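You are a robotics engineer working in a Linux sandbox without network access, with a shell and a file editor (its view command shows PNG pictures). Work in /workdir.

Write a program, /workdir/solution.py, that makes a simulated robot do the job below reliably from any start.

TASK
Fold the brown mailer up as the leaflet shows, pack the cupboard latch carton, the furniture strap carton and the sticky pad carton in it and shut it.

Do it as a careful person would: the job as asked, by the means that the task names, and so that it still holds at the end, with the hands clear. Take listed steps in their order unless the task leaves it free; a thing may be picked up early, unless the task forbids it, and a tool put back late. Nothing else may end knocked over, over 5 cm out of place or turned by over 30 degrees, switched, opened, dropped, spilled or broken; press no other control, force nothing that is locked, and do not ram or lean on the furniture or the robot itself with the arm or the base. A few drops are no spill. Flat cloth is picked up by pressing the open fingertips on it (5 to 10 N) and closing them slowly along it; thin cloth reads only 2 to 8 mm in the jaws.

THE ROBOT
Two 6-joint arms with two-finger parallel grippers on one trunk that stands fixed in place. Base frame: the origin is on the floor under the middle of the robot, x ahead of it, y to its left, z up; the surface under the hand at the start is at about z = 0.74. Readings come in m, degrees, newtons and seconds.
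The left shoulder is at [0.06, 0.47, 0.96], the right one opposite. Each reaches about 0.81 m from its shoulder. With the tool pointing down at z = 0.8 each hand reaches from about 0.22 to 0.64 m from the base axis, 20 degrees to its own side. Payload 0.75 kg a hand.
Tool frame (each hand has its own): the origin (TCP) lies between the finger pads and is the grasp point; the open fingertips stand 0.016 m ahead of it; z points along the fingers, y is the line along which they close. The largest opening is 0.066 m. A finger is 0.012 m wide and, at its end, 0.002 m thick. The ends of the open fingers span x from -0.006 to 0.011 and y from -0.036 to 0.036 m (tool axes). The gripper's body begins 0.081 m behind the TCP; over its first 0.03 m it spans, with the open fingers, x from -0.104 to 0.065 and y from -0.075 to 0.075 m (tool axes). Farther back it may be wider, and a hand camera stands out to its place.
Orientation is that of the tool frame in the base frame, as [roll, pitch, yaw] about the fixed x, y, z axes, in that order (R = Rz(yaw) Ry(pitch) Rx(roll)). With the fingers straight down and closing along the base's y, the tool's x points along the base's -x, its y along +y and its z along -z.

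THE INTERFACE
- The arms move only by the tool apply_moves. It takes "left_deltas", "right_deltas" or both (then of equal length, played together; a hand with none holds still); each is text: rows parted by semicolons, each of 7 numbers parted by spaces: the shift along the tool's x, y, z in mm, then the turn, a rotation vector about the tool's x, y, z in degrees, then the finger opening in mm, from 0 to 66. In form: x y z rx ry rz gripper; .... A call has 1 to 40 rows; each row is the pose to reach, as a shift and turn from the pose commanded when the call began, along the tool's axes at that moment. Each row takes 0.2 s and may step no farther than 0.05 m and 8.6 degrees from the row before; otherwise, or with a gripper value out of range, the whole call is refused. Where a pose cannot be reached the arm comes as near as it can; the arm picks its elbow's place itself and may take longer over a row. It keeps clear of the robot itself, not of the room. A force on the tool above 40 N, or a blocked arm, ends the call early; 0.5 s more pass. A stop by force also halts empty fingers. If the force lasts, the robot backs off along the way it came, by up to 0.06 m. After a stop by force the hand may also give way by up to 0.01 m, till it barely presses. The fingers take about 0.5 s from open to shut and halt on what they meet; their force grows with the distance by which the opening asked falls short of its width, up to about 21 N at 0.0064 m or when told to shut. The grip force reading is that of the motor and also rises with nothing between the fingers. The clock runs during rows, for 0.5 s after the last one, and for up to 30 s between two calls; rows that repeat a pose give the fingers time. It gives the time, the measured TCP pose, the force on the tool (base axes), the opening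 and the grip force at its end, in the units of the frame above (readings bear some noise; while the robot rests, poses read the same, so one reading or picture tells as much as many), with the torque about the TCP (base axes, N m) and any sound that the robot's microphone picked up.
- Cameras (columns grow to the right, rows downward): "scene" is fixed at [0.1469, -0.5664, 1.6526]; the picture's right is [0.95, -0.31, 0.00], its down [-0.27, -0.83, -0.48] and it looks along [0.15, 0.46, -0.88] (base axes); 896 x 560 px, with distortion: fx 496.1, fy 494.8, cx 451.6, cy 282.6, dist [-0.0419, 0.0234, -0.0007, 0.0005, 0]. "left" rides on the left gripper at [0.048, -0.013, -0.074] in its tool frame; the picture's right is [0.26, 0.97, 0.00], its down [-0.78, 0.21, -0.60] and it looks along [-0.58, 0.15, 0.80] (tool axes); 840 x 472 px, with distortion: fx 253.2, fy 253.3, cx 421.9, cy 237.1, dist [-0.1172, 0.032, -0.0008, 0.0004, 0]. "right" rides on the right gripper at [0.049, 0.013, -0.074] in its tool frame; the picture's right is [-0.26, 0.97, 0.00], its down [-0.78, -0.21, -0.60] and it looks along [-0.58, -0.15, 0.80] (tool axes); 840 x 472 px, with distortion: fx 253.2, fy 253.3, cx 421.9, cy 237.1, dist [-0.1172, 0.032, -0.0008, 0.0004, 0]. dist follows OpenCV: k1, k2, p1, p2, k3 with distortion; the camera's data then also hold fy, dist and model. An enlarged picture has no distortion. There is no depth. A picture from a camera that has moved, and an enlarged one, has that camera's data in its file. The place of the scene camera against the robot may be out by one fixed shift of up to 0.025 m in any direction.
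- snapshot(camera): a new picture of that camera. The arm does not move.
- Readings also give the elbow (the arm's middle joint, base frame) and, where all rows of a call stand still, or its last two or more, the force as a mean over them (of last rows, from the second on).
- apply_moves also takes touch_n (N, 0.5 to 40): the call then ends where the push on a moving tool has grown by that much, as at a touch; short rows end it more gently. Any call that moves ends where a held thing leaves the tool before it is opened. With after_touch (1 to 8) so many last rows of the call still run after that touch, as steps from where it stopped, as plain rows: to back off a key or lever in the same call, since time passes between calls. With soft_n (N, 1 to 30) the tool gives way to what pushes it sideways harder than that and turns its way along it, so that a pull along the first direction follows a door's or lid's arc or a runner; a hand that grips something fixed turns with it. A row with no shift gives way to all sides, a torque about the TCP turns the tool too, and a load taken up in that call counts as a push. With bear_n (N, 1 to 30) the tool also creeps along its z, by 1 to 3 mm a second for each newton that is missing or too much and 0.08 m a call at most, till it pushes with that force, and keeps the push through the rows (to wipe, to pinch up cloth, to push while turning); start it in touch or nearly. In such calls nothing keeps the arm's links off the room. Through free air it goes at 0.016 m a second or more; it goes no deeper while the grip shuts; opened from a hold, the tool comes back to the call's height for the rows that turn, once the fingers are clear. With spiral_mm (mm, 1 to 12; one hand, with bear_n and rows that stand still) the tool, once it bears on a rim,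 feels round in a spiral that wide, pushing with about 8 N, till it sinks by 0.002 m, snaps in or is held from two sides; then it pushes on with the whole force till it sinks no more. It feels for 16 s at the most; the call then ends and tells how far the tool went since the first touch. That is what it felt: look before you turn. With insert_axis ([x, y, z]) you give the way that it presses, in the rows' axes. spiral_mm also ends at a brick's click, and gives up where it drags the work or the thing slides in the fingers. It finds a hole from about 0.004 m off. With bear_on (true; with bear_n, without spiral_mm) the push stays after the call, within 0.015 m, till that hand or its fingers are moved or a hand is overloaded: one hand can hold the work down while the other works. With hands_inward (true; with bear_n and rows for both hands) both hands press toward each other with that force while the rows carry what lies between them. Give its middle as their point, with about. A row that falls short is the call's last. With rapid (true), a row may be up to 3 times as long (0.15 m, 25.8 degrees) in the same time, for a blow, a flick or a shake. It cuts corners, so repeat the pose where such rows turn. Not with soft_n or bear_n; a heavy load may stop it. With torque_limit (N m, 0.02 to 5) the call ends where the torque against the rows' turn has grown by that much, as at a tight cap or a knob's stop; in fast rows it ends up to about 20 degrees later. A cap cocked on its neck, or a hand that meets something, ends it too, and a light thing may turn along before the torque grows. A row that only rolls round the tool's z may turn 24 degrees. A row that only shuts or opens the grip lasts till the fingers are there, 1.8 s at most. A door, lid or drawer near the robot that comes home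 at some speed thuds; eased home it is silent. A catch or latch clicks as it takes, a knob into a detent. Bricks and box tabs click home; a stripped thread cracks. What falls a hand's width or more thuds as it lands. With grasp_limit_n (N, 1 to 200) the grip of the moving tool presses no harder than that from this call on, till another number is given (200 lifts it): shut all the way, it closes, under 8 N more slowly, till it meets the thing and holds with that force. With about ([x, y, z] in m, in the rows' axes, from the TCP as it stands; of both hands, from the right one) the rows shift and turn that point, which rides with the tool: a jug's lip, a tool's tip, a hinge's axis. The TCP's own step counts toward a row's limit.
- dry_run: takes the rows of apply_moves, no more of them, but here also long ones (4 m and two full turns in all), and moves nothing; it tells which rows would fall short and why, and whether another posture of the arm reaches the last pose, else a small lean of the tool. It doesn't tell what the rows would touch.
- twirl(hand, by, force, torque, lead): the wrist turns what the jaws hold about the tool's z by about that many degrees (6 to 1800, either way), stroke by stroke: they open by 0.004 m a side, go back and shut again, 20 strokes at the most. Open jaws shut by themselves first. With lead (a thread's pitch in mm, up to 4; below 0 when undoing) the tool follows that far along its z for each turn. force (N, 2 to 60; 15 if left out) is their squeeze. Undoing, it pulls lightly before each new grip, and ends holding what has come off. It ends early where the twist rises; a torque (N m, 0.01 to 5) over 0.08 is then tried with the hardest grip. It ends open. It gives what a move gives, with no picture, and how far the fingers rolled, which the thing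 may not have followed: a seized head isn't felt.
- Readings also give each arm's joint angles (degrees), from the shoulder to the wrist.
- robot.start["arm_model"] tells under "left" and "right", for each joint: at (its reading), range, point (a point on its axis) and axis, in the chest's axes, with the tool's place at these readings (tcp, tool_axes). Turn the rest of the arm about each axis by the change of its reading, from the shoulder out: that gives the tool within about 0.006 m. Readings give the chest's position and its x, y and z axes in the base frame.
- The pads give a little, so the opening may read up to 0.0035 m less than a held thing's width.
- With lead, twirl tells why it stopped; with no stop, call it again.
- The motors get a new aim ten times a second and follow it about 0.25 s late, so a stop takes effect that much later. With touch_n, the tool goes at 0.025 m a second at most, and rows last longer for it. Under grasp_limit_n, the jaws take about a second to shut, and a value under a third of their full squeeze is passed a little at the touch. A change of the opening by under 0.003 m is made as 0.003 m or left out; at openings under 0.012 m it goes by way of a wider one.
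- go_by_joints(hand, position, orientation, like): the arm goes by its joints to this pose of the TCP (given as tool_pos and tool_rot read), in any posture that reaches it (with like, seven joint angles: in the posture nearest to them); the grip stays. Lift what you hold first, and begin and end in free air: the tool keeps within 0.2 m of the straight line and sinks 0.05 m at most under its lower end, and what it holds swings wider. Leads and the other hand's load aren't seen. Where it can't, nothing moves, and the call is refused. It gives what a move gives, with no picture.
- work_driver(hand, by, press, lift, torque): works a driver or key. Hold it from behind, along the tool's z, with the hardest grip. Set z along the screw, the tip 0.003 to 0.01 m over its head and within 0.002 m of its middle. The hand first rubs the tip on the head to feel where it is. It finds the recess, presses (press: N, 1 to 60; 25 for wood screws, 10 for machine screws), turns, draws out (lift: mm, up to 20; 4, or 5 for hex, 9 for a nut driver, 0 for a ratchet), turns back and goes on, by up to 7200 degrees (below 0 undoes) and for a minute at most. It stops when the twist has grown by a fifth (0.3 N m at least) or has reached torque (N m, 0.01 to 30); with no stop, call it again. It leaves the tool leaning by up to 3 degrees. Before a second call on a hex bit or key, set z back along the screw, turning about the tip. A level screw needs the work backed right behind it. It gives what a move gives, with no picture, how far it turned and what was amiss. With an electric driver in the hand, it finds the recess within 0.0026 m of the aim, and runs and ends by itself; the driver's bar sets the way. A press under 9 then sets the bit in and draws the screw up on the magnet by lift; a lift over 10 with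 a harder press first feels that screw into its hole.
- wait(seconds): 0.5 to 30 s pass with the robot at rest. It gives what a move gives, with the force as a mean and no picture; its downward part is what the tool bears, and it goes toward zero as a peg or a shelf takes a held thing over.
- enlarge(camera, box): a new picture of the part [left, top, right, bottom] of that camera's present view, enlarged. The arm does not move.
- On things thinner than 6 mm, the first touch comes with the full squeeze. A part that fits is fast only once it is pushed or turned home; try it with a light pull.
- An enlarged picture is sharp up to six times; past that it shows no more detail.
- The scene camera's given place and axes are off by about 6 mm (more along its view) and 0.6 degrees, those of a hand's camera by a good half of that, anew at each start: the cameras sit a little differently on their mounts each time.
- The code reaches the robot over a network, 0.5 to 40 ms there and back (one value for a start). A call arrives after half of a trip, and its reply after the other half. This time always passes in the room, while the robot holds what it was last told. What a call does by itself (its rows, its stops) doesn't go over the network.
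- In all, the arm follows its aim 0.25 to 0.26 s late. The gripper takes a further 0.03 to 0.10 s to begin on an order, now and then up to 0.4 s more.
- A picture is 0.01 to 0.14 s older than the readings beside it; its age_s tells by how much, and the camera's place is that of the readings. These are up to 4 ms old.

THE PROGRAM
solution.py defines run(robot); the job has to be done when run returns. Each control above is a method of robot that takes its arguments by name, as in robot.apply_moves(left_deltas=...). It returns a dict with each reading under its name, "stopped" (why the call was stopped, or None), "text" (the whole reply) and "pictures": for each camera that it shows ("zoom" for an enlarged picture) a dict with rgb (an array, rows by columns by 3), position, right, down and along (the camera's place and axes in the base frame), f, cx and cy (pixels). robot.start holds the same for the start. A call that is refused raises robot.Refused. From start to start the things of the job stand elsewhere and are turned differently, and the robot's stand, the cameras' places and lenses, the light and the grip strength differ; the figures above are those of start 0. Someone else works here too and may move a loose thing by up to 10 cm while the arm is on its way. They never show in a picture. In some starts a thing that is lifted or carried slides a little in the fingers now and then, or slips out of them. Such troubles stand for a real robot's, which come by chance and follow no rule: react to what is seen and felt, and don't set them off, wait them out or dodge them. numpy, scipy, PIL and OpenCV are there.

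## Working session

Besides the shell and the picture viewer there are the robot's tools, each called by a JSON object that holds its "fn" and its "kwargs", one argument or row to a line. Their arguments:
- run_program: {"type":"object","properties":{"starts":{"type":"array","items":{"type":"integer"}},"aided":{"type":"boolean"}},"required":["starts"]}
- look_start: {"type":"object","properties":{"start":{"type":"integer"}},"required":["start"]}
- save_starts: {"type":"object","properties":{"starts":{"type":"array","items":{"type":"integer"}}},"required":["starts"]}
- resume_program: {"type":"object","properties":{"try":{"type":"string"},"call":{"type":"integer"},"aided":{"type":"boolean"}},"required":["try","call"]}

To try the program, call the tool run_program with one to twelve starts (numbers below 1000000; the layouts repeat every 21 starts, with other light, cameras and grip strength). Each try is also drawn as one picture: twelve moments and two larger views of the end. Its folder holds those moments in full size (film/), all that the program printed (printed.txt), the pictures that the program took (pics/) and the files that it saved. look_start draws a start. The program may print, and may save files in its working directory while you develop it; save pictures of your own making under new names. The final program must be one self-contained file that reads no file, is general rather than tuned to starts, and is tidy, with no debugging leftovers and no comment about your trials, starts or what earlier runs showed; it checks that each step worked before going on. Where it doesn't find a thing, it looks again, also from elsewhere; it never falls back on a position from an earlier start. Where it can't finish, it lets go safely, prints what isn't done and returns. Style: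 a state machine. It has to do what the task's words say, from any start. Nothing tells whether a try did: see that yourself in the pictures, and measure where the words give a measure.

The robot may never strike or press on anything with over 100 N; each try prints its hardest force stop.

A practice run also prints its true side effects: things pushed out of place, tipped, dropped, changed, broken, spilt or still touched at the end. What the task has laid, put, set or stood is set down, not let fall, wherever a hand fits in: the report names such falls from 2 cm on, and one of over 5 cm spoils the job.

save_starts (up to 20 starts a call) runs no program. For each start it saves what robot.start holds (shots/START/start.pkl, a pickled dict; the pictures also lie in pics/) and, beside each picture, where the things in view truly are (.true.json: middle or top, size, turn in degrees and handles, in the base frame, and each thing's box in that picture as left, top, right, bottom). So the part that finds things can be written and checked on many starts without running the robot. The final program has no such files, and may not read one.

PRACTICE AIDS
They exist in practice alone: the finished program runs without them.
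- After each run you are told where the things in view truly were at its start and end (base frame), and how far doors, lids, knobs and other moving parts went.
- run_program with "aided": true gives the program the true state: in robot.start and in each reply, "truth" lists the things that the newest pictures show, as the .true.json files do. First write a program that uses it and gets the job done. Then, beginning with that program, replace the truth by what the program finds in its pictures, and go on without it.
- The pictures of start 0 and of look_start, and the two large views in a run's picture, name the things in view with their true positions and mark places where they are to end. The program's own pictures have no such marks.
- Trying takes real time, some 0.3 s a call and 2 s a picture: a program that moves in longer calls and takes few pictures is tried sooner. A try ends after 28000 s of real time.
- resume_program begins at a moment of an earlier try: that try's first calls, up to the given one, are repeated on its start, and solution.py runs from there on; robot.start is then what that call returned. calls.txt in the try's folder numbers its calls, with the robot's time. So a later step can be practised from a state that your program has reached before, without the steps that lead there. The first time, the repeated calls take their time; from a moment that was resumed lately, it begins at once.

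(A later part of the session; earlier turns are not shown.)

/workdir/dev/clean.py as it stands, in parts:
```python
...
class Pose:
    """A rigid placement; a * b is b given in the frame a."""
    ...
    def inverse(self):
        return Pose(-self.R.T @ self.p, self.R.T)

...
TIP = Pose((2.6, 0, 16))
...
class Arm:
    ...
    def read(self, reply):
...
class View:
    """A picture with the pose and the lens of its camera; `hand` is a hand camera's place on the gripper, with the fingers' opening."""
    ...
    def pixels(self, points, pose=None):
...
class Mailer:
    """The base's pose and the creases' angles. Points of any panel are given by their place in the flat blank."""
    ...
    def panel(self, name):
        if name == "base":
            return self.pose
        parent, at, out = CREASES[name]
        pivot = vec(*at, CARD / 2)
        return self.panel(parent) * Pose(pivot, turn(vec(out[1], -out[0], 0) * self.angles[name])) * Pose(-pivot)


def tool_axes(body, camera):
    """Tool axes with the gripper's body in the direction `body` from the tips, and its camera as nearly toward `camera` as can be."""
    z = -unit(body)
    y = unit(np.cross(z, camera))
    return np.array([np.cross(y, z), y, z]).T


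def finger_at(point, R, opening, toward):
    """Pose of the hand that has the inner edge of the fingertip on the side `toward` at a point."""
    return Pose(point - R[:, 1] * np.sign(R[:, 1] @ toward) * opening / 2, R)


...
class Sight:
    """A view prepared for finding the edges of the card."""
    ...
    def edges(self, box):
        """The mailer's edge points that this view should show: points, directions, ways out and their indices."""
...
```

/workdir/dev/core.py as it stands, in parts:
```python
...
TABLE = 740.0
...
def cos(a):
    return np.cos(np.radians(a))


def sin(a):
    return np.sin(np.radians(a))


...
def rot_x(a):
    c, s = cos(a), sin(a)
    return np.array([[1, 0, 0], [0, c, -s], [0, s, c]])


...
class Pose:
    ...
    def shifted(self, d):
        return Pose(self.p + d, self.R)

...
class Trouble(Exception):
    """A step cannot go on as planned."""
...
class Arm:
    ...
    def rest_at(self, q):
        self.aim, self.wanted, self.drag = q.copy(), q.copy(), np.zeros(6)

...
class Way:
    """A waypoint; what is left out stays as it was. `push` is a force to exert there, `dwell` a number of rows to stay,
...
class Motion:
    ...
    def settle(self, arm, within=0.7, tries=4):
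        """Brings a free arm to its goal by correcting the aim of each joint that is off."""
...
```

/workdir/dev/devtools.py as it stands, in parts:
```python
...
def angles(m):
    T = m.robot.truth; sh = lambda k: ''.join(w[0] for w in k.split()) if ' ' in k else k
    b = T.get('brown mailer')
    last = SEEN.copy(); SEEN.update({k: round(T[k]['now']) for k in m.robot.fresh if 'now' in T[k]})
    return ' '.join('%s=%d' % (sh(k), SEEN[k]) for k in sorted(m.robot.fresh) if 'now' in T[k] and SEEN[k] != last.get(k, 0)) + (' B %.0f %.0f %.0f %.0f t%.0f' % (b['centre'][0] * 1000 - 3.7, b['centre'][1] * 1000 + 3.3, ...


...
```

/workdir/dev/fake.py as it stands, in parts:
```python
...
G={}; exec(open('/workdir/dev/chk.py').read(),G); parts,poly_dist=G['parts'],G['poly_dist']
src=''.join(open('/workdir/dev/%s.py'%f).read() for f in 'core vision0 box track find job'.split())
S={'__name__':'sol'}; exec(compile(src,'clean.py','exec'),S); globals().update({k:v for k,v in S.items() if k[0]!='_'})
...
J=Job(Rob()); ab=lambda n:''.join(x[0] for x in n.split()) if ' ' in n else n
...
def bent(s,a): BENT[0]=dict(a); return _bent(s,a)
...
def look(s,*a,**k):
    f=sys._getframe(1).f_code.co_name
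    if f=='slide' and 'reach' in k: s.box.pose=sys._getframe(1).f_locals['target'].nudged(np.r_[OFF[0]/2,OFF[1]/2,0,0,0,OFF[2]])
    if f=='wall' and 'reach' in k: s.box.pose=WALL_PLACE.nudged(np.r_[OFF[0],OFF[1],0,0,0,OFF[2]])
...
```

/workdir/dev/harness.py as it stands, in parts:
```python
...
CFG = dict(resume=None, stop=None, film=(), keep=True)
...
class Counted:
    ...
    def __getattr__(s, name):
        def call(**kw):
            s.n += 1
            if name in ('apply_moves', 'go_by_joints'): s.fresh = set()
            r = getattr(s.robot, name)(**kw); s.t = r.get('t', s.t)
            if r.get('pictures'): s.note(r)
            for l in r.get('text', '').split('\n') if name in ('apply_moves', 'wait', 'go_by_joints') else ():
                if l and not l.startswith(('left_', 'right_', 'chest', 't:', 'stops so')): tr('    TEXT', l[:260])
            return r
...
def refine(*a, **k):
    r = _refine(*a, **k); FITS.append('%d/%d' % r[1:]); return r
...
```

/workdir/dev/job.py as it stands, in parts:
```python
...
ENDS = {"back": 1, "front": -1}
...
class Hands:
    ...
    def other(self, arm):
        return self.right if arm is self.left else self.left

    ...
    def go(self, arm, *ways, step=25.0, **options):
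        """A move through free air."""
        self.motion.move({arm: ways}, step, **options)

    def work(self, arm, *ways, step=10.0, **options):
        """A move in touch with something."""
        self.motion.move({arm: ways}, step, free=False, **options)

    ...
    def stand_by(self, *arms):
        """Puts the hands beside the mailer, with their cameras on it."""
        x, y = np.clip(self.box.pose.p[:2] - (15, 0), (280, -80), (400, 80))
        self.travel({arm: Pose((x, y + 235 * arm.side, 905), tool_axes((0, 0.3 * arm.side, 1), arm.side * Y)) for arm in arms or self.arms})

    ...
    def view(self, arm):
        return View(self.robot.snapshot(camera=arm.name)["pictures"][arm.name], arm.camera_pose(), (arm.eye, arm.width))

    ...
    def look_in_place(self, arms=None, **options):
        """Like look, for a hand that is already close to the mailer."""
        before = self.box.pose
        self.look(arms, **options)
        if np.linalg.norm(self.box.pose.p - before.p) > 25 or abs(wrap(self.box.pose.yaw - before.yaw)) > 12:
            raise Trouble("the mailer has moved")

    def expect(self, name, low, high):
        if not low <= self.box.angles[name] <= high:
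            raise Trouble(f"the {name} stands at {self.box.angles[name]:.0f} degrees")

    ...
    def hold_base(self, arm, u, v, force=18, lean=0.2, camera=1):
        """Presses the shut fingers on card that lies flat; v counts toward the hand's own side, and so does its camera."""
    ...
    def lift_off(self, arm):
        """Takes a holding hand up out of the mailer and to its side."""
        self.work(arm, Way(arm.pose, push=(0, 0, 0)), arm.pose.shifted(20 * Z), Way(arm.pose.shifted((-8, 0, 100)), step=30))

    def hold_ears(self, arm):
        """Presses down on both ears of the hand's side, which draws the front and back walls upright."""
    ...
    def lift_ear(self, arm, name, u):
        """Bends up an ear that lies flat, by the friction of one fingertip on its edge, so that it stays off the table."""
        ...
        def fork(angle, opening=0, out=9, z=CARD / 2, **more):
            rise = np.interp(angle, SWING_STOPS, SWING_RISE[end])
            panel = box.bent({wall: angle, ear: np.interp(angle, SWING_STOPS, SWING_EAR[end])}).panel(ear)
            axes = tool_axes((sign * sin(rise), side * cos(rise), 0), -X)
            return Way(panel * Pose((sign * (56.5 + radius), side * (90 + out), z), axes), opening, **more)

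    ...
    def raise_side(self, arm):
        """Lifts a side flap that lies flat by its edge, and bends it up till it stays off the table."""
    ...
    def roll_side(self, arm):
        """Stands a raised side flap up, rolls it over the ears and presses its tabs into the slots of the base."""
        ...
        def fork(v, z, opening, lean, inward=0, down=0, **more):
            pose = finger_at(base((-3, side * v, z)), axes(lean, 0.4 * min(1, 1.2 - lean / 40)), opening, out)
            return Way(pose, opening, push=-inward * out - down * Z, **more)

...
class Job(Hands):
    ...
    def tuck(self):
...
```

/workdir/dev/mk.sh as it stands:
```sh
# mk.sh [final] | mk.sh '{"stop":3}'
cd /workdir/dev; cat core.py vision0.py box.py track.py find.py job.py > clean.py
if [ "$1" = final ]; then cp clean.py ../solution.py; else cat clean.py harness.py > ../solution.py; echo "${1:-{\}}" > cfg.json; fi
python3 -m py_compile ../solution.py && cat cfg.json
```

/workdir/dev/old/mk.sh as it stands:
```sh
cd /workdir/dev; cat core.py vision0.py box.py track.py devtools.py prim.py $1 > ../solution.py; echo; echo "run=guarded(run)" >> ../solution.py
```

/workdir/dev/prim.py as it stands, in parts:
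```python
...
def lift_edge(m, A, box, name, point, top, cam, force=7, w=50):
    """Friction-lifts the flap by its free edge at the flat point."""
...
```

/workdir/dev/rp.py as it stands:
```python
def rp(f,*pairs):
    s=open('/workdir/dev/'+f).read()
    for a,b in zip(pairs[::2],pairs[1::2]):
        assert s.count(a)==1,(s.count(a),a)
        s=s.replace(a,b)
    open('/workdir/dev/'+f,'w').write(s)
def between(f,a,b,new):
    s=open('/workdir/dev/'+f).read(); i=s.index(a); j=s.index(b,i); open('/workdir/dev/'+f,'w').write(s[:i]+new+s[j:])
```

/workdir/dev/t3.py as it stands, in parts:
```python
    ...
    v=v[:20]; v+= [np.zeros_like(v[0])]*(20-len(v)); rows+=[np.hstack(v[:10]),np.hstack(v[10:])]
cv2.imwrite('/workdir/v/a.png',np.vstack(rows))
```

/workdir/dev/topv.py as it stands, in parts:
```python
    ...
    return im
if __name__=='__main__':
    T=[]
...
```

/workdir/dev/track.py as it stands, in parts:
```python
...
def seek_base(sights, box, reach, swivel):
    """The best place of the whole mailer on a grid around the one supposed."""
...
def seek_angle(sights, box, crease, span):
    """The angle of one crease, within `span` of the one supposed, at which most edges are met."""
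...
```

```bash
cd /workdir/dev; cat > show.py <<'EOF'
import sys, pickle, glob, os
src = ''.join(open('/workdir/dev/%s.py' % n).read() for n in ('core', 'vision0', 'box', 'track', 'find'))
exec(src)
def rundir(r): return glob.glob('/workdir/runs/%s*' % r)[0]
def load(r, n):
    d = pickle.load(open('%s/pic%03d.pkl' % (rundir(r), n), 'rb'))
    pic = dict(d['pic']); pic['rgb'] = cv2.imdecode(d['png'], 1)
    A = d['hands'][d['cam']]
    pose = Pose(*d['pose']); eye = TIP * Pose(A[0], A[1]).inverse() * pose
    v = View(pic, pose, (eye, A[2]))
    box = Mailer(Pose(*d['box'][:2]), d['box'][2]) if d['box'] else None
    return v, box, d, pic
def fit_of(r, n):
    for k in (n, n + 1):
        f = '%s/fit%03d.pkl' % (rundir(r), k)
        if os.path.exists(f):
            p, R, a = pickle.load(open(f, 'rb')); return Mailer(Pose(p, R), a)
def draw(v, pic, box, s=1.0):
    im = cv2.resize(np.ascontiguousarray(pic['rgb'][:, :, ::-1]), None, fx=s, fy=s)
    if box:
        P = Sight(v, box).edges(box)[0]
        if len(P):
            for p in v.pixels(P): cv2.circle(im, tuple(np.int32((p + .5) * s)), 1, (0, 0, 255), -1)
    return im
if __name__ == '__main__':
    r = sys.argv[1]; ims = []
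    for a in sys.argv[2:]:
        n = int(a.rstrip('n')); v, box, d, pic = load(r, n)
        ims.append(draw(v, pic, None if a.endswith('n') else fit_of(r, n) or box)); cv2.putText(ims[-1], a, (5, 20), 0, .7, (0, 255, 255), 2)
    while len(ims) % 2 and len(ims) > 1: ims.append(ims[0] * 0)
    im = np.vstack([np.hstack(ims[i:i + 2]) for i in range(0, len(ims), 2)])
    cv2.imwrite('/workdir/v/a.png', im)
EOF
python3 show.py 058 77 78 79 80; sed -i "s/'stops so'))/'stops so')) and 'joints allow' not in l/" harness.py; grep -n "joints allow" harness.py | cut -c1-80; grep -n -A12 "def raise" prim.py | head -60
```

```text
27:                if l and not l.startswith(('left_', 'right_', 'chest', 't:', 
120:def raise_inner(m, A, box):
121-    s, B, n = A.side, box.pose, A.name
122-    m.move({A: [Way(B * Pose((-3, 215 * s, 60), tool_axes((0, .14 * s, 1), -X)), 40, roomy=True, dwell=2)]}); observe(m, box, [A], 6)
123-    B = box.pose; o = B.R @ (0, s, 0)
124-    def way(a, r, lean, inward=0, down=0, z=0, **k):
125-        P = box.bent({n + ' outer wall': a}).panel(n + ' outer wall')((-3, s * (93.4 + r), z))
126-        return Way(finger_at(P, B.R @ rot_x(-s * lean) @ tool_axes(Z, -X), 40, o), 40, push=-inward * o - down * Z, **k)
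127-    def go(tag, *ways, step=10):
128-        m.move({A: ways}, step=step, free=False); print(tag, B.inverse()(A.pose(np.sign(A.pose.R[:, 1] @ o) * vec(0, A.width / 2, 0))), A.force); film(m, B(vec(0, 180 * s, 20)), 250, tag)
129-    m.move({A: [way(0, 147, 8, z=30), way(0, 147, 8, z=10)]}); m.settle(A)
130-    go('down', way(0, 147, 8, step=3), way(0, 147, 8, 0, 5))
131-    go('edge', way(0, 141.4, 8, 6, 4, step=2), way(0, 141.4, 8, 6, 2, dwell=1))
132-    go('up', way(4, 141, 12, 6, z=1), way(8, 140, 20, 5, z=1), way(13, 137, 28, 3), step=4)
```

View /workdir/v/a.png

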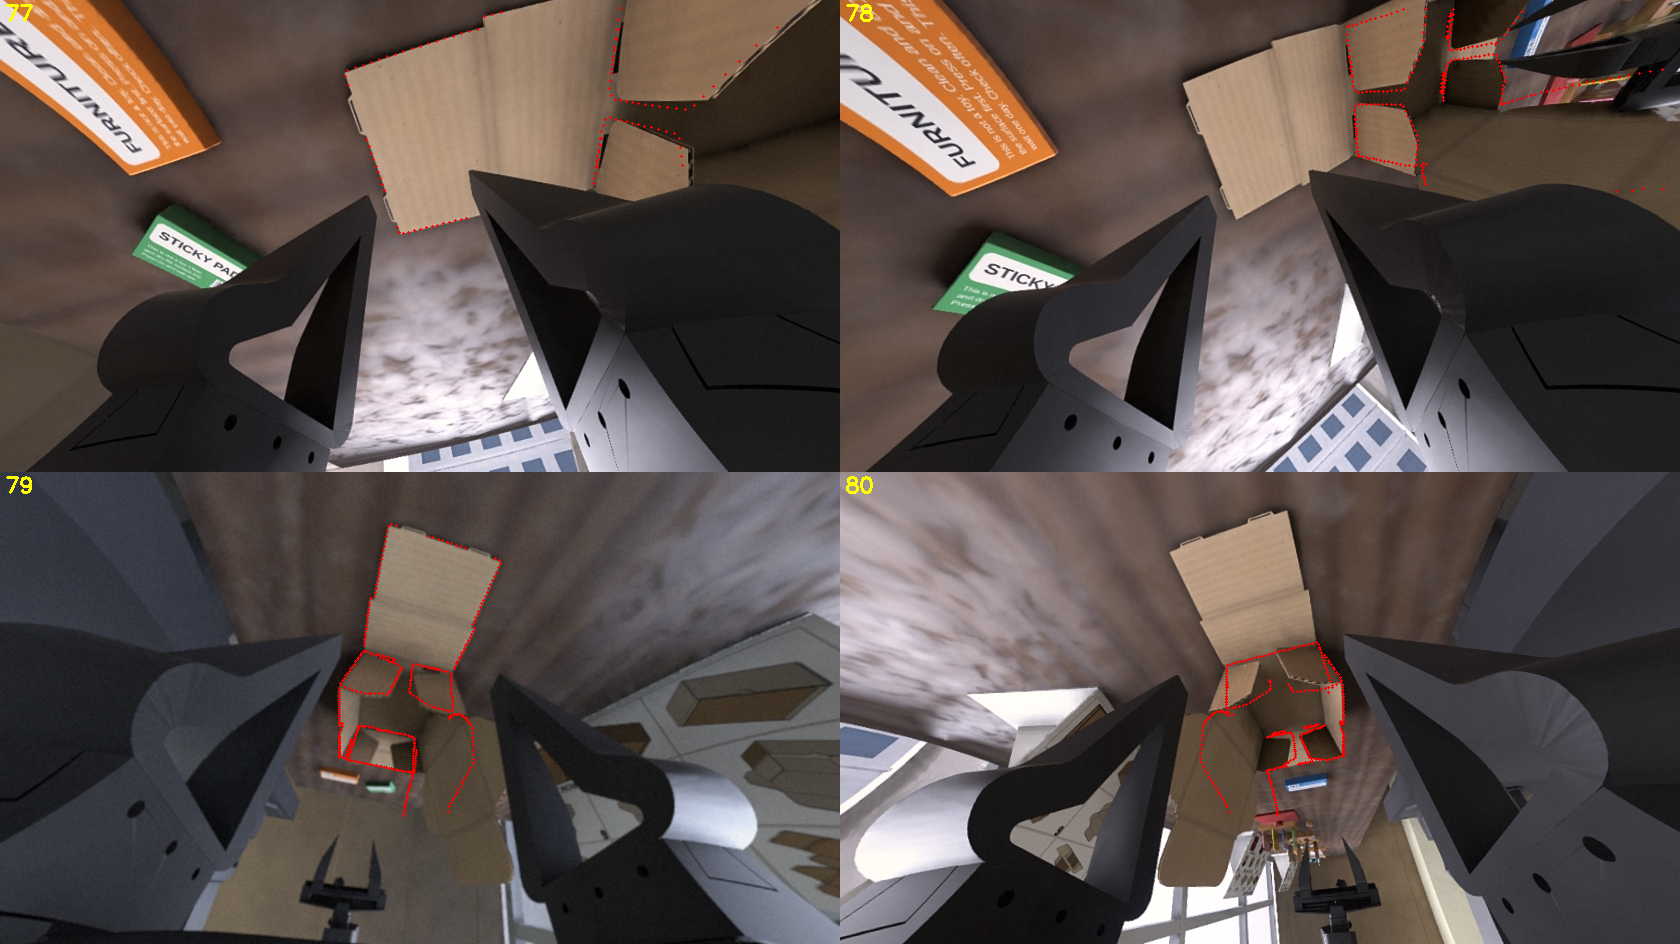

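```bash
cd /workdir/dev; python3 - <<'EOF'
from show import *
ims=[]
for n,side in ((78,'right'),(84,'left')):
    v,box,d,pic=load('058',n); f=fit_of('058',n)
    print({k:round(t.get('now',0),1) for k,t in d['truth'].items()}, {k:round(a) for k,a in f.angles.items() if side in k})
    for a in (0,22):
        b=box.bent({side+' outer wall':a,'front wall':83,'back wall':83}); ims.append(draw(v,pic,b))
cv2.imwrite('/workdir/v/a.png',np.vstack([np.hstack(ims[:2]),np.hstack(ims[2:])]))
EOF
sed -n 132,140p prim.py; sed -n '/def fold_ear/,/^def [a-z]*_[a-z]*(/p' prim.py | head -30
```

```text
{'left lid wing': -2.4, 'cupboard latch carton': 0, 'right wall top': 3.8, 'left wall top': -0.1, 'left front ear': 92.7, 'sticky pad carton': 0, 'left outer wall': 0.4, 'left inner wall': 0.1, 'front wall': 84.7, 'left back ear': 95.9, 'right inner wall': -1.6, 'furniture strap carton': 0, 'inside': 0, 'lid': -0.9, 'back wall': 83.1, 'brown mailer': 0} {'right front ear': 93, 'right back ear': 91, 'right outer wall': 37, 'right wall top': 0, 'right inner wall': 0, 'right lid wing': 0}
{'right wall top': 3.9, 'cupboard latch carton': 0, 'right back ear': 76.4, 'left wall top': 0.6, 'left front ear': 92.6, 'sticky pad carton': 0, 'right outer wall': 0.0, 'left inner wall': 0.7, 'front wall': 78.0, 'left back ear': 92.8, 'furniture strap carton': 0, 'inside': 0, 'lid': -1.4, 'back wall': 73.1, 'right front ear': 66.7, 'brown mailer': 0} {'left front ear': 92, 'left back ear': 91, 'left outer wall': 18, 'left wall top': 0, 'left inner wall': -1, 'left lid wing': 0}
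    go('up', way(4, 141, 12, 6, z=1), way(8, 140, 20, 5, z=1), way(13, 137, 28, 3), step=4)
    go('arc', *[way(a, 130, 30, 1, z=-4) for a in (20, 32, 44, 56)], step=10)
    m.move({A: [way(45, 135, 30, z=-10), way(35, 175, 30, z=-10), B * Pose((-3, 250 * s, 95), tool_axes((0, .7 * s, 1), -X))]}, step=15, free=False)
    box.angles[n + ' outer wall'] = 22
    observe(m, box, [A], 0, seek={n + ' outer wall': 24}, loose={n + ' wall top': 2, n + ' inner wall': 6})


def roll_side(m, A, H, box, C):
    s, B = A.side, box.pose; n = A.name; o = B.R @ (0, s, 0)
def fold_ear(m, A, box, end, C):
    s, su = A.side, SWING[end]['su']; W = box.panel(end + ' wall')
    def at(y, z, w, late=0, back=0, **k):
        beta, h = (33 - 10 * late, 18 + 20 * late) if end == 'back' else (43, 18)
        R = W.R @ tool_axes((su * sin(beta), s * cos(beta), 0), (-1, 0, 0))
        return Way(finger_at(W((su * (56.5 + h), s * (90 + y), z)) - back * R[:, 2], R, w, W.R[:, 2]), w, **k)
    z0 = min(-12, 52 * sin(box.angles[f'{A.name} {end} ear']) - 16)
    m.move({A: [Way(Pose(box.pose((0, 230 * s, 110)), at(0, 0, 0).pose.R), 0, roomy=True, step=35), at(38, z0, 0, back=70), at(38, z0, 0)]}, step=25)
    m.move({A: [at(39, 8, 0), at(32, 24, 0), at(18, 35, 44), at(0, 37, 46)]}, step=10, free=False)
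    rep(m, A, 'e90', box.pose); film(m, C, 500, 'e90')
    m.move({A: [at(-16, 30, 35, .4), at(-25, 18, 22, 1)]}, step=10, free=False)
    rep(m, A, 'swept', box.pose); film(m, C, 500, 'swept')
    m.move({A: [at(-25, 1.4, 0, 1), Way(dwell=2)]}, step=8, free=False); rep(m, A, 'pinch', box.pose); film(m, C, 500, 'pinch')
    m.move({A: [at(-20, 30, 36, 1), Way(dwell=1), at(0, 37, 46, 1), at(0, 37, 46, 1, back=90)]}, step=15, free=False)


def raise_inner(m, A, box):
```

View /workdir/v/a.png

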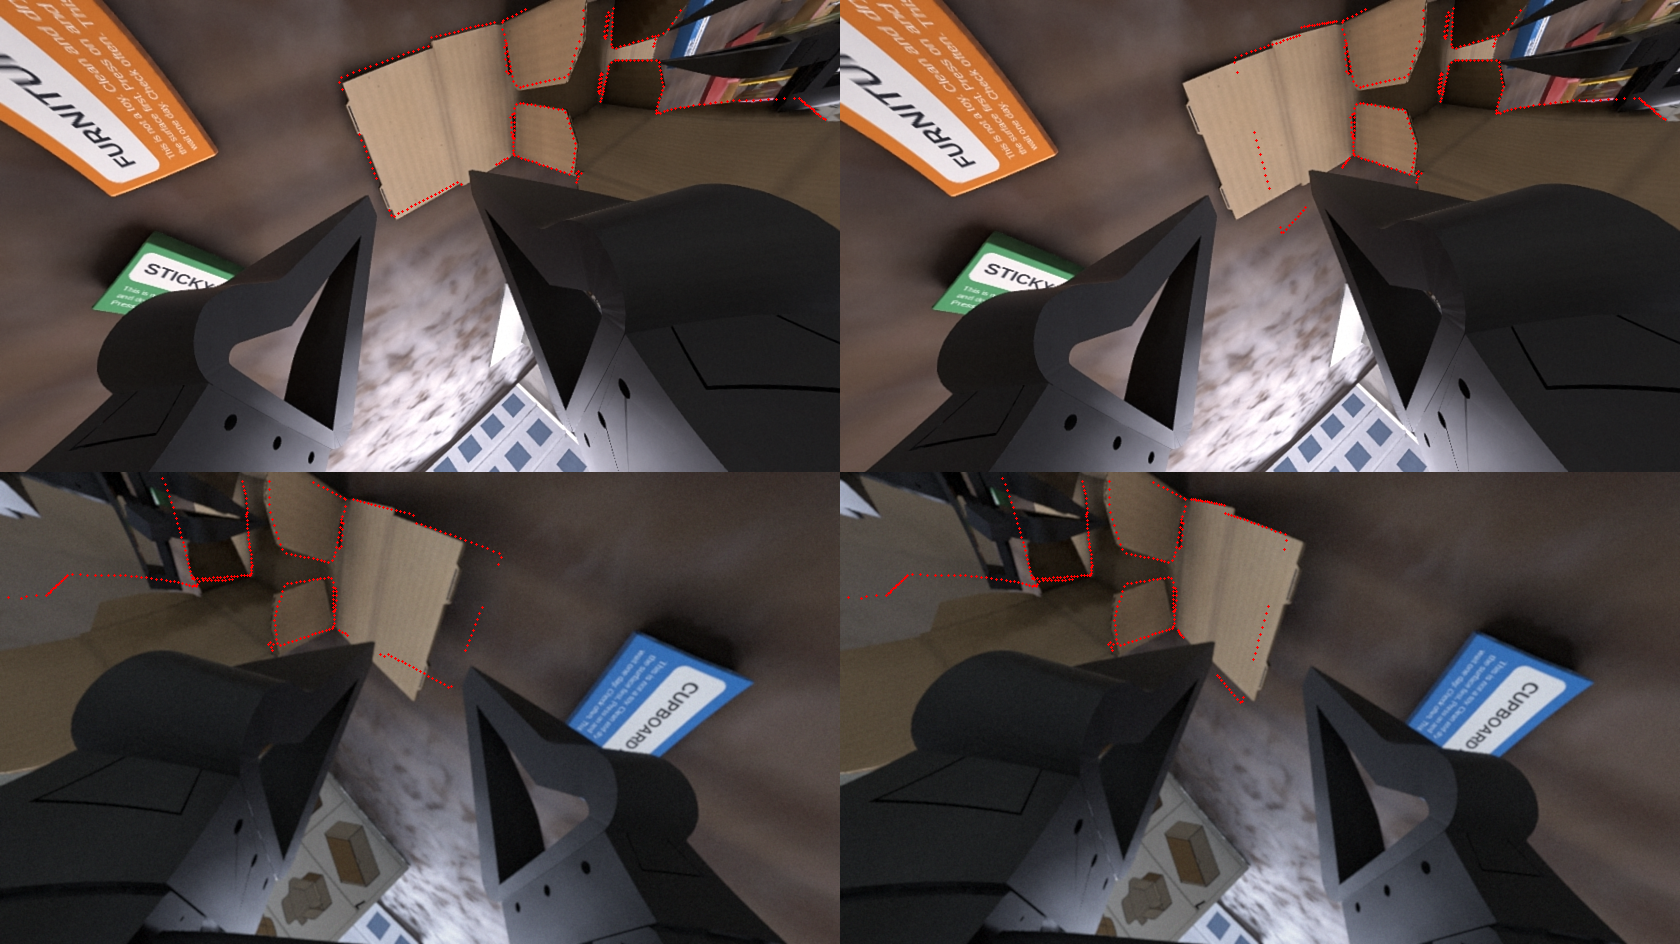

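```bash
cd /workdir; grep -rh -i -B1 -A3 "by its joints\|by the joints\|went by" runs/*/printed.txt | cut -c1-250 | head -12; grep -n "go_by_joints" dev/*.py | cut -c1-140 | head; cd dev; python3 - <<'EOF'
import pickle,glob
exec(''.join(open('/workdir/dev/%s.py' % n).read() for n in ('core', 'vision0', 'box', 'track', 'find','job')))
np.set_printoptions(precision=2, suppress=True, linewidth=200)
class Un(pickle.Unpickler):
    def persistent_load(s, k): return None if k == 'robot' else globals()[k]
for f in sorted(glob.glob('/workdir/runs/058*/ck*.pkl')):
    d=Un(open(f,'rb')).load(); print(f[-12:], d['left'].bias, d['right'].bias)
EOF
```

```text
dev/clean.py:341:        self.take(self.robot.go_by_joints(
dev/core.py:341:        self.take(self.robot.go_by_joints(
dev/dry2.py:11:    go_by_joints=apply_moves
dev/harness.py:23:            if name in ('apply_moves', 'go_by_joints'): s.fresh = set()
dev/harness.py:26:            for l in r.get('text', '').split('\n') if name in ('apply_moves', 'wait', 'go_by_joints') else ():
/ck01_28.pkl [-0.05  1.34 -0.29  0.33  0.02 -0.38] [-0.01  0.3  -0.3  -0.19 -0.23 -0.2 ]
/ck02_70.pkl [-0.07  1.62 -0.51  0.19  0.25 -0.37] [ 0.05  0.33 -0.27 -0.32 -0.29  0.  ]
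/ck03_98.pkl [-0.02  1.19 -0.4  -0.01  0.11  0.09] [-0.02 -0.21 -0.17 -0.5  -0.27  0.21]
ck04_142.pkl [ 0.09  0.96 -0.3  -0.23  0.15 -0.03] [-0.15  0.17 -0.38 -0.18 -0.43 -0.04]
ck05_183.pkl [ 0.12  0.97 -0.27 -0.29  0.03  0.2 ] [-0.06  0.1  -0.29 -0.18 -0.4  -0.13]
ck05_213.pkl [ 0.    0.87 -0.04 -0.28 -0.16  0.25] [ 0.12  0.16 -0.53 -0.29 -0.17  0.32]
ck06_230.pkl [-0.28  0.17  0.06 -0.06 -0.31 -0.03] [ 0.12  0.2  -0.05  0.08 -0.17  0.14]
ck06_259.pkl [-0.25  0.2  -0.06  0.6  -0.25 -0.28] [ 0.03  0.25 -0.17  0.05 -0.06  0.1 ]
ck07_276.pkl [-0.12  0.25 -0.3   0.48 -0.22 -0.24] [-0.02 -0.01 -0.3  -0.14  0.1   0.18]
ck08_310.pkl [-0.08  0.13 -0.13  0.1  -0.49 -0.05] [-0.02  0.   -0.29  0.11 -0.02 -0.1 ]
ck08_352.pkl [ 0.06  0.03 -0.25  0.34 -0.17 -0.05] [-0.07  0.11 -0.33  0.08  0.13 -0.05]
ck08_362.pkl [ 0.06  0.03 -0.25  0.34 -0.17 -0.05] [-0.13  0.25 -0.74  0.06  0.32  0.11]
ck08_375.pkl [ 0.06  0.03 -0.25  0.34 -0.17 -0.05] [ 0.09  0.16 -0.45  0.01 -0.24  0.14]
```

```bash
cd /workdir/dev; cat rp.py; python3 - <<'EOF'
from rp import *
rp('core.py', '''like=np.insert(q, 2, 0).tolist()))
        arm.rest_at(arm.joints)
''', '''like=np.insert(q, 2, 0).tolist()))
        arm.rest_at(arm.joints)
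        arm.aim = q
''')
between('job.py', '    def look(self, arms=None', '    def look_in_place', '''    def look(self, arms=None, reach=8, seek=None, loose=None, guesses=({},)):
        """Fits the mailer's model to the hand cameras' pictures: its place within `reach`, the creases in `seek` within the spans
        given and those in `loose` by a little, from each guess at the angles. Where it is not there, it is sought farther off."""
        sights, fits = [Sight(self.view(arm), self.box) for arm in arms or self.arms], []
        for radius in (0, reach, 40, 130):
            fits += [fit_mailer(sights, self.box.bent(guess), radius, seek or {}, loose or {}) for guess in guesses]
            box, met, tried = max(fits, key=lambda fit: fit[1] - 0.35 * fit[2] - 0.3 * np.linalg.norm(fit[0].pose.p - self.box.pose.p))
            if radius and met > 0.55 * max(tried, 60):
                break
        if met < 0.35 * max(tried, 60):
            raise Trouble("the mailer is not seen where it should be")
        self.box.pose, self.box.angles = box.pose, box.angles

''')
rp('track.py', '''def blank_from(view, box):''', '''def fit_mailer(sights, box, reach, seek, loose):
    """Seeks the mailer's place, then the creases in `seek` (name: span), and refines all of them."""
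    while reach >= 4:
        box, reach = seek_base(sights, box, reach, min(reach / 3, 24)), reach / 4 if reach > 24 else 0
    for name, span in seek.items():
        box = seek_angle(sights, box, name, span)
    return refine(sights, box, dict.fromkeys(seek, 5) | loose)


def blank_from(view, box):''')
between('job.py', '    def lift_ear(self', '    def swing_wall', '''    def lift_edge(self, arm, creases, u, v, top):
        """Bends up a flap that lies flat, by the friction of one fingertip on its edge, so that the edge stays off the table."""
        self.go(arm, Way(self.box.pose * Pose((u, (v - 18) * arm.side, 50), tool_axes((0, 0.15 * arm.side, 1), -X)), 50, roomy=True), step=35)
        self.look_in_place()
        base, name = self.box.pose, creases[-1]
        out = base.R @ Y * arm.side

        def at(angle, beyond, z, **more):
            edge = self.box.bent(dict.fromkeys(creases, angle / len(creases))).panel(name)((u, (v + beyond) * arm.side, z))
            axes = base.R @ rot_x(-arm.side * (8 + angle / 3)) @ tool_axes(Z, -X)
            return Way(finger_at(edge, axes, 50, out), 50, **more)

        self.go(arm, at(0, 6, 30), at(0, 6, 10))
        self.motion.settle(arm)
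        self.work(arm, at(0, 6, 0, step=3), Way(push=-5 * Z))
        self.work(arm, at(0, 0, 0, push=-6 * out - 4 * Z, step=2), Way(push=-6 * out - 2 * Z, dwell=1))
        for angle in range(10, top + 1, 10):
            self.work(arm, at(angle, 0, 1, push=-6 * (out * cos(angle) + Z * sin(angle))), step=5)
        self.work(arm, at(top, 8, 1, push=(0, 0, 0)), at(45, 30, 1))
        self.box.angles.update(dict.fromkeys(creases, 18 / len(creases)))
        self.look_in_place([arm], seek={name: 21}, loose=dict.fromkeys(creases, 5))
        if self.box.panel(name)((u, v * arm.side, 0))[2] < TABLE + 7:
            raise Trouble(f"the {name} did not come up")

''')
rp('job.py', 'self.lift_ear(arm, ear, 101 * sign)', 'self.lift_edge(arm, [ear], 101 * sign, 141.5, 50)')
between('job.py', '    def raise_side(self', '    def roll_side', '''    def raise_side(self, arm):
        """Gets a finger under the edge of a side flap, and bends the flap up till it stays well off the table."""
        box, side = self.box, arm.side
        outer, top, inner = side_creases(arm)

        def at(angle, beyond, below):
            point = box.bent({outer: angle}).panel(inner)((-3, side * (234.8 + beyond), -below))
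            axes = box.pose.R @ rot_x(-side * 30) @ tool_axes(Z, -X)
            return Way(finger_at(np.maximum(point, (-np.inf, -np.inf, TABLE + 2.5)), axes, 40, box.pose.R @ Y * side), 40)

        if box.panel(inner)((0, 234.8 * side, 0))[2] < TABLE + 7:
            self.lift_edge(arm, [top, inner], -3, 234.8, 60)
        start = box.angles[outer]
        self.go(arm, Way(at(start, 15, 0).pose.shifted(30 * Z), 40, roomy=True), at(start, 15, 9))
        self.motion.settle(arm, within=1.5)
        self.work(arm, at(start, -12, 9), *[at(angle, -14, 6) for angle in (8, 20, 32, 44, 56) if angle > start], step=8)
        self.work(arm, at(45, -8, 14), at(32, 30, 14), box.pose * Pose((-3, 250 * side, 105), tool_axes((0, 0.7 * side, 1), -X)), step=15)
        box.angles[outer] = 20.0
        self.look_in_place([arm], seek={outer: 24}, loose={top: 3, inner: 6})
        self.expect(outer, 10, 70)

''')
rp('job.py', '''ROLLED = {"outer wall": 90.0, "wall top": 93.0, "inner wall": 87.0}
''', '''
# The angles of a side's three creases: rolled in, sprung out again, raised and flat.
ROLLED, SPRUNG, RAISED, FLAT = (90.0, 93.0, 87.0), (50.0, 55.0, 60.0), (45.0, 10.0, 10.0), (0.0, 0.0, 0.0)
''',
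'''def gap(points, others):''', '''def side_creases(arm):
    return [f"{arm.name} {part}" for part in ("outer wall", "wall top", "inner wall")]


def gap(points, others):''',
'''(f"{arm.name} {part}" for part in ROLLED)''', 'side_creases(arm)',
'''box.angles.update({f"{arm.name} {part}": angle for part, angle in ROLLED.items()})''', 'box.angles.update(zip(side_creases(arm), ROLLED))',
'''        _, v, z = base.inverse()(box.panel(inner)((0, side * 234.8, 0))) * (1, side, 1)
        self.work(arm, fork(v + 28, z + 25, 0, 48), fork(v + 12, z - 19, 0, 48), fork(v - 8, z - 19, 0, 48),
                  fork(190, 55, 0, 48), fork(160, 62, 0, 48), step=12)
        self.work(arm, *map(pusher, (55, 67, 79, 90)))
''', '''        _, v, z = base.inverse()(box.panel(inner)((0, side * 234.8, 0))) * (1, side, 1)
        if box.angles[top] + box.angles[inner] > 70:
            self.go(arm, Way(fork(200, 100, 0, 48).pose, 24, roomy=True), fork(170, 42, 24, 48))
            self.work(arm, fork(125, 46, 24, 48), fork(105, 60, 24, 48))
        else:
            self.go(arm, Way(fork(v + 28, z + 25, 0, 48).pose, 0, roomy=True))
            self.work(arm, fork(v + 12, z - 19, 0, 48), fork(v - 8, z - 19, 0, 48), fork(min(v - 8, 190), 55, 0, 48),
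                      fork(min(v - 8, 160), 62, 0, 48), step=12)
            self.work(arm, *map(pusher, (55, 67, 79, 90)))
''',
'''        self.box.angles.update({f"{end} wall": 90.0 for end in ENDS})
''', '''        self.box.angles.update(dict.fromkeys(WALLS, 85.0))
''',
'''ENDS = {"back": 1, "front": -1}
''', '''ENDS = {"back": 1, "front": -1}
WALLS = [f"{end} wall" for end in ENDS]
''',
'loose={f"{end} wall": 3 for end in ENDS})\n        for end, name', 'loose=dict.fromkeys(WALLS, 3))\n        for end, name',
'''self.look(seek=dict.fromkeys(names.values(), 90), loose={f"{end} wall": 3 for end in ENDS})''', 'self.look(seek=dict.fromkeys(names.values(), 90), loose=dict.fromkeys(WALLS, 3))')
between('job.py', '    def side(self, arm):', '    def tuck(self):', '''    def side(self, arm):
        holder, creases = self.other(arm), side_creases(arm)
        if self.box.angles[f"{holder.name} outer wall"] < 80:
            self.hold_ears(holder)
        else:
            self.hold_base(holder, -17, 40, lean=0.21, camera=-1)
        if self.box.angles[creases[0]] < 12:
            self.raise_side(arm)
        self.roll_side(arm)
        self.stand_by(arm)
        self.lift_off(holder)
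        self.stand_by(holder)
        self.look(seek={creases[0]: 36} | dict.fromkeys(WALLS, 18), loose=dict.fromkeys(creases, 4),
                  guesses=[dict(zip(creases, angles)) for angles in (ROLLED, SPRUNG, RAISED, FLAT)])
        for name, angle in zip(creases, ROLLED):
            self.expect(name, angle - 12, angle + 12)
        self.box.angles.update(zip(creases, ROLLED))

''')
EOF
cat >> harness.py <<'EOF'
EOF
python3 - <<'EOF'
from rp import *
rp('/workdir/dev/harness.py', "        J.__dict__.update(d); J.failures = 0\n", "        J.__dict__.update(d); J.failures = 0\n        exec(CFG.get('fix', ''))\n")
EOF
sh mk.sh '{"resume":"/workdir/runs/058_start2/ck05_183.pkl","film":["fold_ear","lift_edge","raise_side"],"stop":9}'; python3 fake.py 2 8 | tail -8
```

```text
def rp(f,*pairs):
    s=open('/workdir/dev/'+f).read()
    for a,b in zip(pairs[::2],pairs[1::2]):
        assert s.count(a)==1,(s.count(a),a)
        s=s.replace(a,b)
    open('/workdir/dev/'+f,'w').write(s)
def between(f,a,b,new):
    s=open('/workdir/dev/'+f).read(); i=s.index(a); j=s.index(b,i); open('/workdir/dev/'+f,'w').write(s[:i]+new+s[j:])
{"resume":"/workdir/runs/058_start2/ck05_183.pkl","film":["fold_ear","lift_edge","raise_side"],"stop":9}
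  ! lift_off:2<side:10 l rail/llw=3
low (array([346., 288., 766.]), 'swing_wall:50<wall:9')
low (array([342., 279., 766.]), 'swing_wall:46<wall:9')
low (array([346., 288., 766.]), 'swing_wall:49<wall:9')
low (array([358., 278., 764.]), 'swing_wall:41<wall:9')
low (array([ 324., -295.,  765.]), 'fold_ear:14<ears:6')
low (array([346., 288., 766.]), 'swing_wall:32<wall:9')
low (array([ 299., -298.,  765.]), 'fold_ear:12<ears:6')Traceback (most recent call last):
  File "<stdin>", line 2, in <module>
  File "/workdir/dev/rp.py", line 2, in rp
    s=open('/workdir/dev/'+f).read()
      ~~~~^^^^^^^^^^^^^^^^^^^
FileNotFoundError: [Errno 2] No such file or directory: '/workdir/dev//workdir/dev/harness.py'
```

```bash
cd /workdir/dev; python3 - <<'EOF'
from rp import *
rp('harness.py', "        J.__dict__.update(d); J.failures = 0\n", "        J.__dict__.update(d); J.failures = 0\n        exec(CFG.get('fix', ''))\n")
from show import *
import time
def relook(r,ns,reach,seek,loose,guesses=({},),pre={}):
    L=[load(r,n) for n in ns]; b0=L[0][1].bent(pre); sights=[Sight(l[0],b0) for l in L]; t=time.time()
    for radius in (0,reach):
        for g in guesses:
            b,m,n=fit_mailer(sights,b0.bent(g),radius,seek,loose); print(radius,m,n,round(m-.35*n),b.pose.p[:2].round(1),{k:round(b.angles[k]) for k in seek|loose})
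    print(time.time()-t)
cr=['right outer wall','right wall top','right inner wall']
relook('058',[78],8,{cr[0]:24},{cr[1]:3,cr[2]:6},pre={'front wall':85,'back wall':85})
relook('058',[79,80],8,{cr[0]:36,'front wall':18,'back wall':18},dict.fromkeys(cr,4),[dict(zip(cr,a)) for a in ((90.0, 93.0, 87.0), (50.0, 55.0, 60.0), (45.0, 10.0, 10.0), (0.0, 0.0, 0.0))])
EOF
sh mk.sh '{"resume":"/workdir/runs/058_start2/ck05_183.pkl","film":["fold_ear","lift_edge","raise_side"],"stop":9}'
```

```text
0 139 239 55 [387.9  -0.9] {'right outer wall': 40, 'right wall top': 0, 'right inner wall': 0}
8 141 239 57 [388.   -0.9] {'right outer wall': 37, 'right wall top': 0, 'right inner wall': 0}
0.22916483879089355
0 508 745 247 [385.5  -0.4] {'right outer wall': 95, 'front wall': 78, 'back wall': 72, 'right wall top': 95, 'right inner wall': 89}
0 477 732 221 [ 3.857e+02 -3.000e-01] {'right outer wall': 83, 'front wall': 78, 'back wall': 73, 'right wall top': 60, 'right inner wall': 64}
0 474 728 219 [385.4   0.4] {'right outer wall': 66, 'front wall': 78, 'back wall': 72, 'right wall top': 8, 'right inner wall': 8}
0 538 782 264 [ 3.858e+02 -2.000e-01] {'right outer wall': -1, 'front wall': 78, 'back wall': 72, 'right wall top': 1, 'right inner wall': 1}
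8 510 746 249 [385.5  -0.4] {'right outer wall': 95, 'front wall': 78, 'back wall': 72, 'right wall top': 95, 'right inner wall': 89}
8 470 733 213 [ 3.857e+02 -3.000e-01] {'right outer wall': 83, 'front wall': 78, 'back wall': 73, 'right wall top': 60, 'right inner wall': 64}
8 473 728 218 [385.4   0.4] {'right outer wall': 66, 'front wall': 78, 'back wall': 72, 'right wall top': 8, 'right inner wall': 8}
8 537 781 264 [ 3.858e+02 -2.000e-01] {'right outer wall': -1, 'front wall': 78, 'back wall': 72, 'right wall top': 1, 'right inner wall': 1}
4.77997350692749
{"resume":"/workdir/runs/058_start2/ck05_183.pkl","film":["fold_ear","lift_edge","raise_side"],"stop":9}
```

{"fn": "resume_program", "kwargs": {
  "try": "058_start2",
  "call": 183,
  "aided": true
}}

```text
start 2: the program ran to its end; ended at 632 s after 221 calls; force stops 0; side effects: none; picture: runs/059_start2/film.png
truly, at the start (base frame, m): brown mailer middle [0.323, -0.035, 0.741], turned -109.0 degrees; cupboard latch carton middle [0.394, 0.347, 0.748], turned -29.0 degrees; brown mailer inside top [0.327, -0.036, 0.743], turned -109.0 degrees; furniture strap carton middle [0.433, -0.279, 0.748], turned 149.0 degrees; sticky pad carton middle [0.417, -0.375, 0.748], turned 26.0 degrees; brown mailer left front ear middle [0.275, 0.103, 0.741], turned to -0.0 degrees (shut 90.0, open 0.0); brown mailer left outer wall middle [0.364, 0.087, 0.741], turned to -0.0 degrees (shut 90.0, open 0.0); brown mailer front wall middle [0.237, -0.006, 0.741], turned to 0.0 degrees (shut 90.0, open 0.0); brown mailer left wall top middle [0.376, 0.123, 0.741], turned to 0.0 degrees (shut 90.0, open 0.0); brown mailer left inner wall middle [0.388, 0.158, 0.741], turned to 0.0 degrees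 (shut 90.0, open 0.0); brown mailer right inner wall middle [0.258, -0.227, 0.741], turned to 0.0 degrees (shut 90.0, open 0.0); brown mailer right wall top middle [0.27, -0.192, 0.741], turned to 0.0 degrees (shut 90.0, open 0.0); brown mailer right back ear middle [0.371, -0.172, 0.741], turned to 0.0 degrees (shut 90.0, open 0.0); brown mailer right outer wall middle [0.282, -0.156, 0.741], turned to -0.0 degrees (shut 90.0, open 0.0); brown mailer left back ear middle [0.445, 0.046, 0.741], turned to 0.0 degrees (shut 90.0, open 0.0); brown mailer right lid wing middle [0.459, -0.194, 0.741], turned to 0.0 degrees (shut 90.0, open 0.0)
truly, at the end (base frame, m): brown mailer middle [0.396, -0.007, 0.741], turned -92.0 degrees; cupboard latch carton middle [0.401, 0.344, 0.748], turned 0.0 degrees; brown mailer inside top [0.4, -0.007, 0.743], turned -92.0 degrees; furniture strap carton middle [0.306, -0.344, 0.748], turned -180.0 degrees; sticky pad carton middle [0.417, -0.375, 0.748], turned 26.0 degrees; brown mailer right inner wall middle [0.39, -0.209, 0.751], turned to 3.3 degrees (shut 90.0, open 0.0); brown mailer right lid wing middle [0.486, -0.118, 0.86], turned to 0.0 degrees (shut 90.0, open 0.0); brown mailer left inner wall middle [0.402, 0.196, 0.742], turned to 0.1 degrees (shut 90.0, open 0.0); brown mailer left lid wing middle [0.493, 0.097, 0.859], turned to -1.4 degrees (shut 90.0, open 0.0); brown mailer right wall top middle [0.391, -0.173, 0.742], turned to 10.8 degrees (shut 90.0, open 0.0); brown mailer left wall top middle [0.401, 0.158, 0.742], turned to -0.1 degrees (shut 90.0, open 0.0); brown mailer right front ear middle [0.351, -0.108, 0.779], turned to 62.1 degrees (shut 90.0, open 0.0); brown mailer left front ear middle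 [0.36, 0.083, 0.779], turned to 90.4 degrees (shut 90.0, open 0.0); brown mailer right outer wall middle [0.392, -0.135, 0.742], turned to 0.0 degrees (shut 90.0, open 0.0); brown mailer right back ear middle [0.435, -0.098, 0.781], turned to 90.6 degrees (shut 90.0, open 0.0); brown mailer left outer wall middle [0.4, 0.121, 0.742], turned to 0.1 degrees (shut 90.0, open 0.0)
truly, parts that move: brown mailer left front ear turns from 90 (shut) to 0 (open) degrees: -0 at the start, -50.2 to 172 on the way, 90.4 at the end; brown mailer left outer wall turns from 90 (shut) to 0 (open) degrees: -0 at the start, -0 to 0.8 on the way, 0.1 at the end; brown mailer front wall turns from 90 (shut) to 0 (open) degrees: 0 at the start, 0 to 146.1 on the way, 78.1 at the end; brown mailer left wall top turns from 90 (shut) to 0 (open) degrees: 0 at the start, -0.1 to 0 on the way, -0.1 at the end; brown mailer left inner wall turns from 90 (shut) to 0 (open) degrees: 0 at the start, 0 to 0.1 on the way, 0.1 at the end; brown mailer right inner wall turns from 90 (shut) to 0 (open) degrees: 0 at the start, 0 to 18.6 on the way, 3.3 at the end; brown mailer right wall top turns from 90 (shut) to 0 (open) degrees: 0 at the start, -0.2 to 34 on the way, 10.8 at the end; brown mailer right back ear turns from 90 (shut) to 0 (open) degrees: 0 at the start, -10.7 to 172 on the way, 90.6 at the end
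fold the right ears: the right back ear stands at 13 degrees
fold the right side: the right outer wall stands at 6 degrees
fold the right side: the right outer wall stands at 7 degrees
fold the right side: the right outer wall stands at 10 degrees
fold the right side: the right outer wall stands at 0 degrees
not done: fold the right side; fold the left side; fold the tuck flap; fold the left wing; fold the right wing; pack the cupboard latch carton; pack the furniture strap carton; pack the sticky pad carton; shut the lid
```

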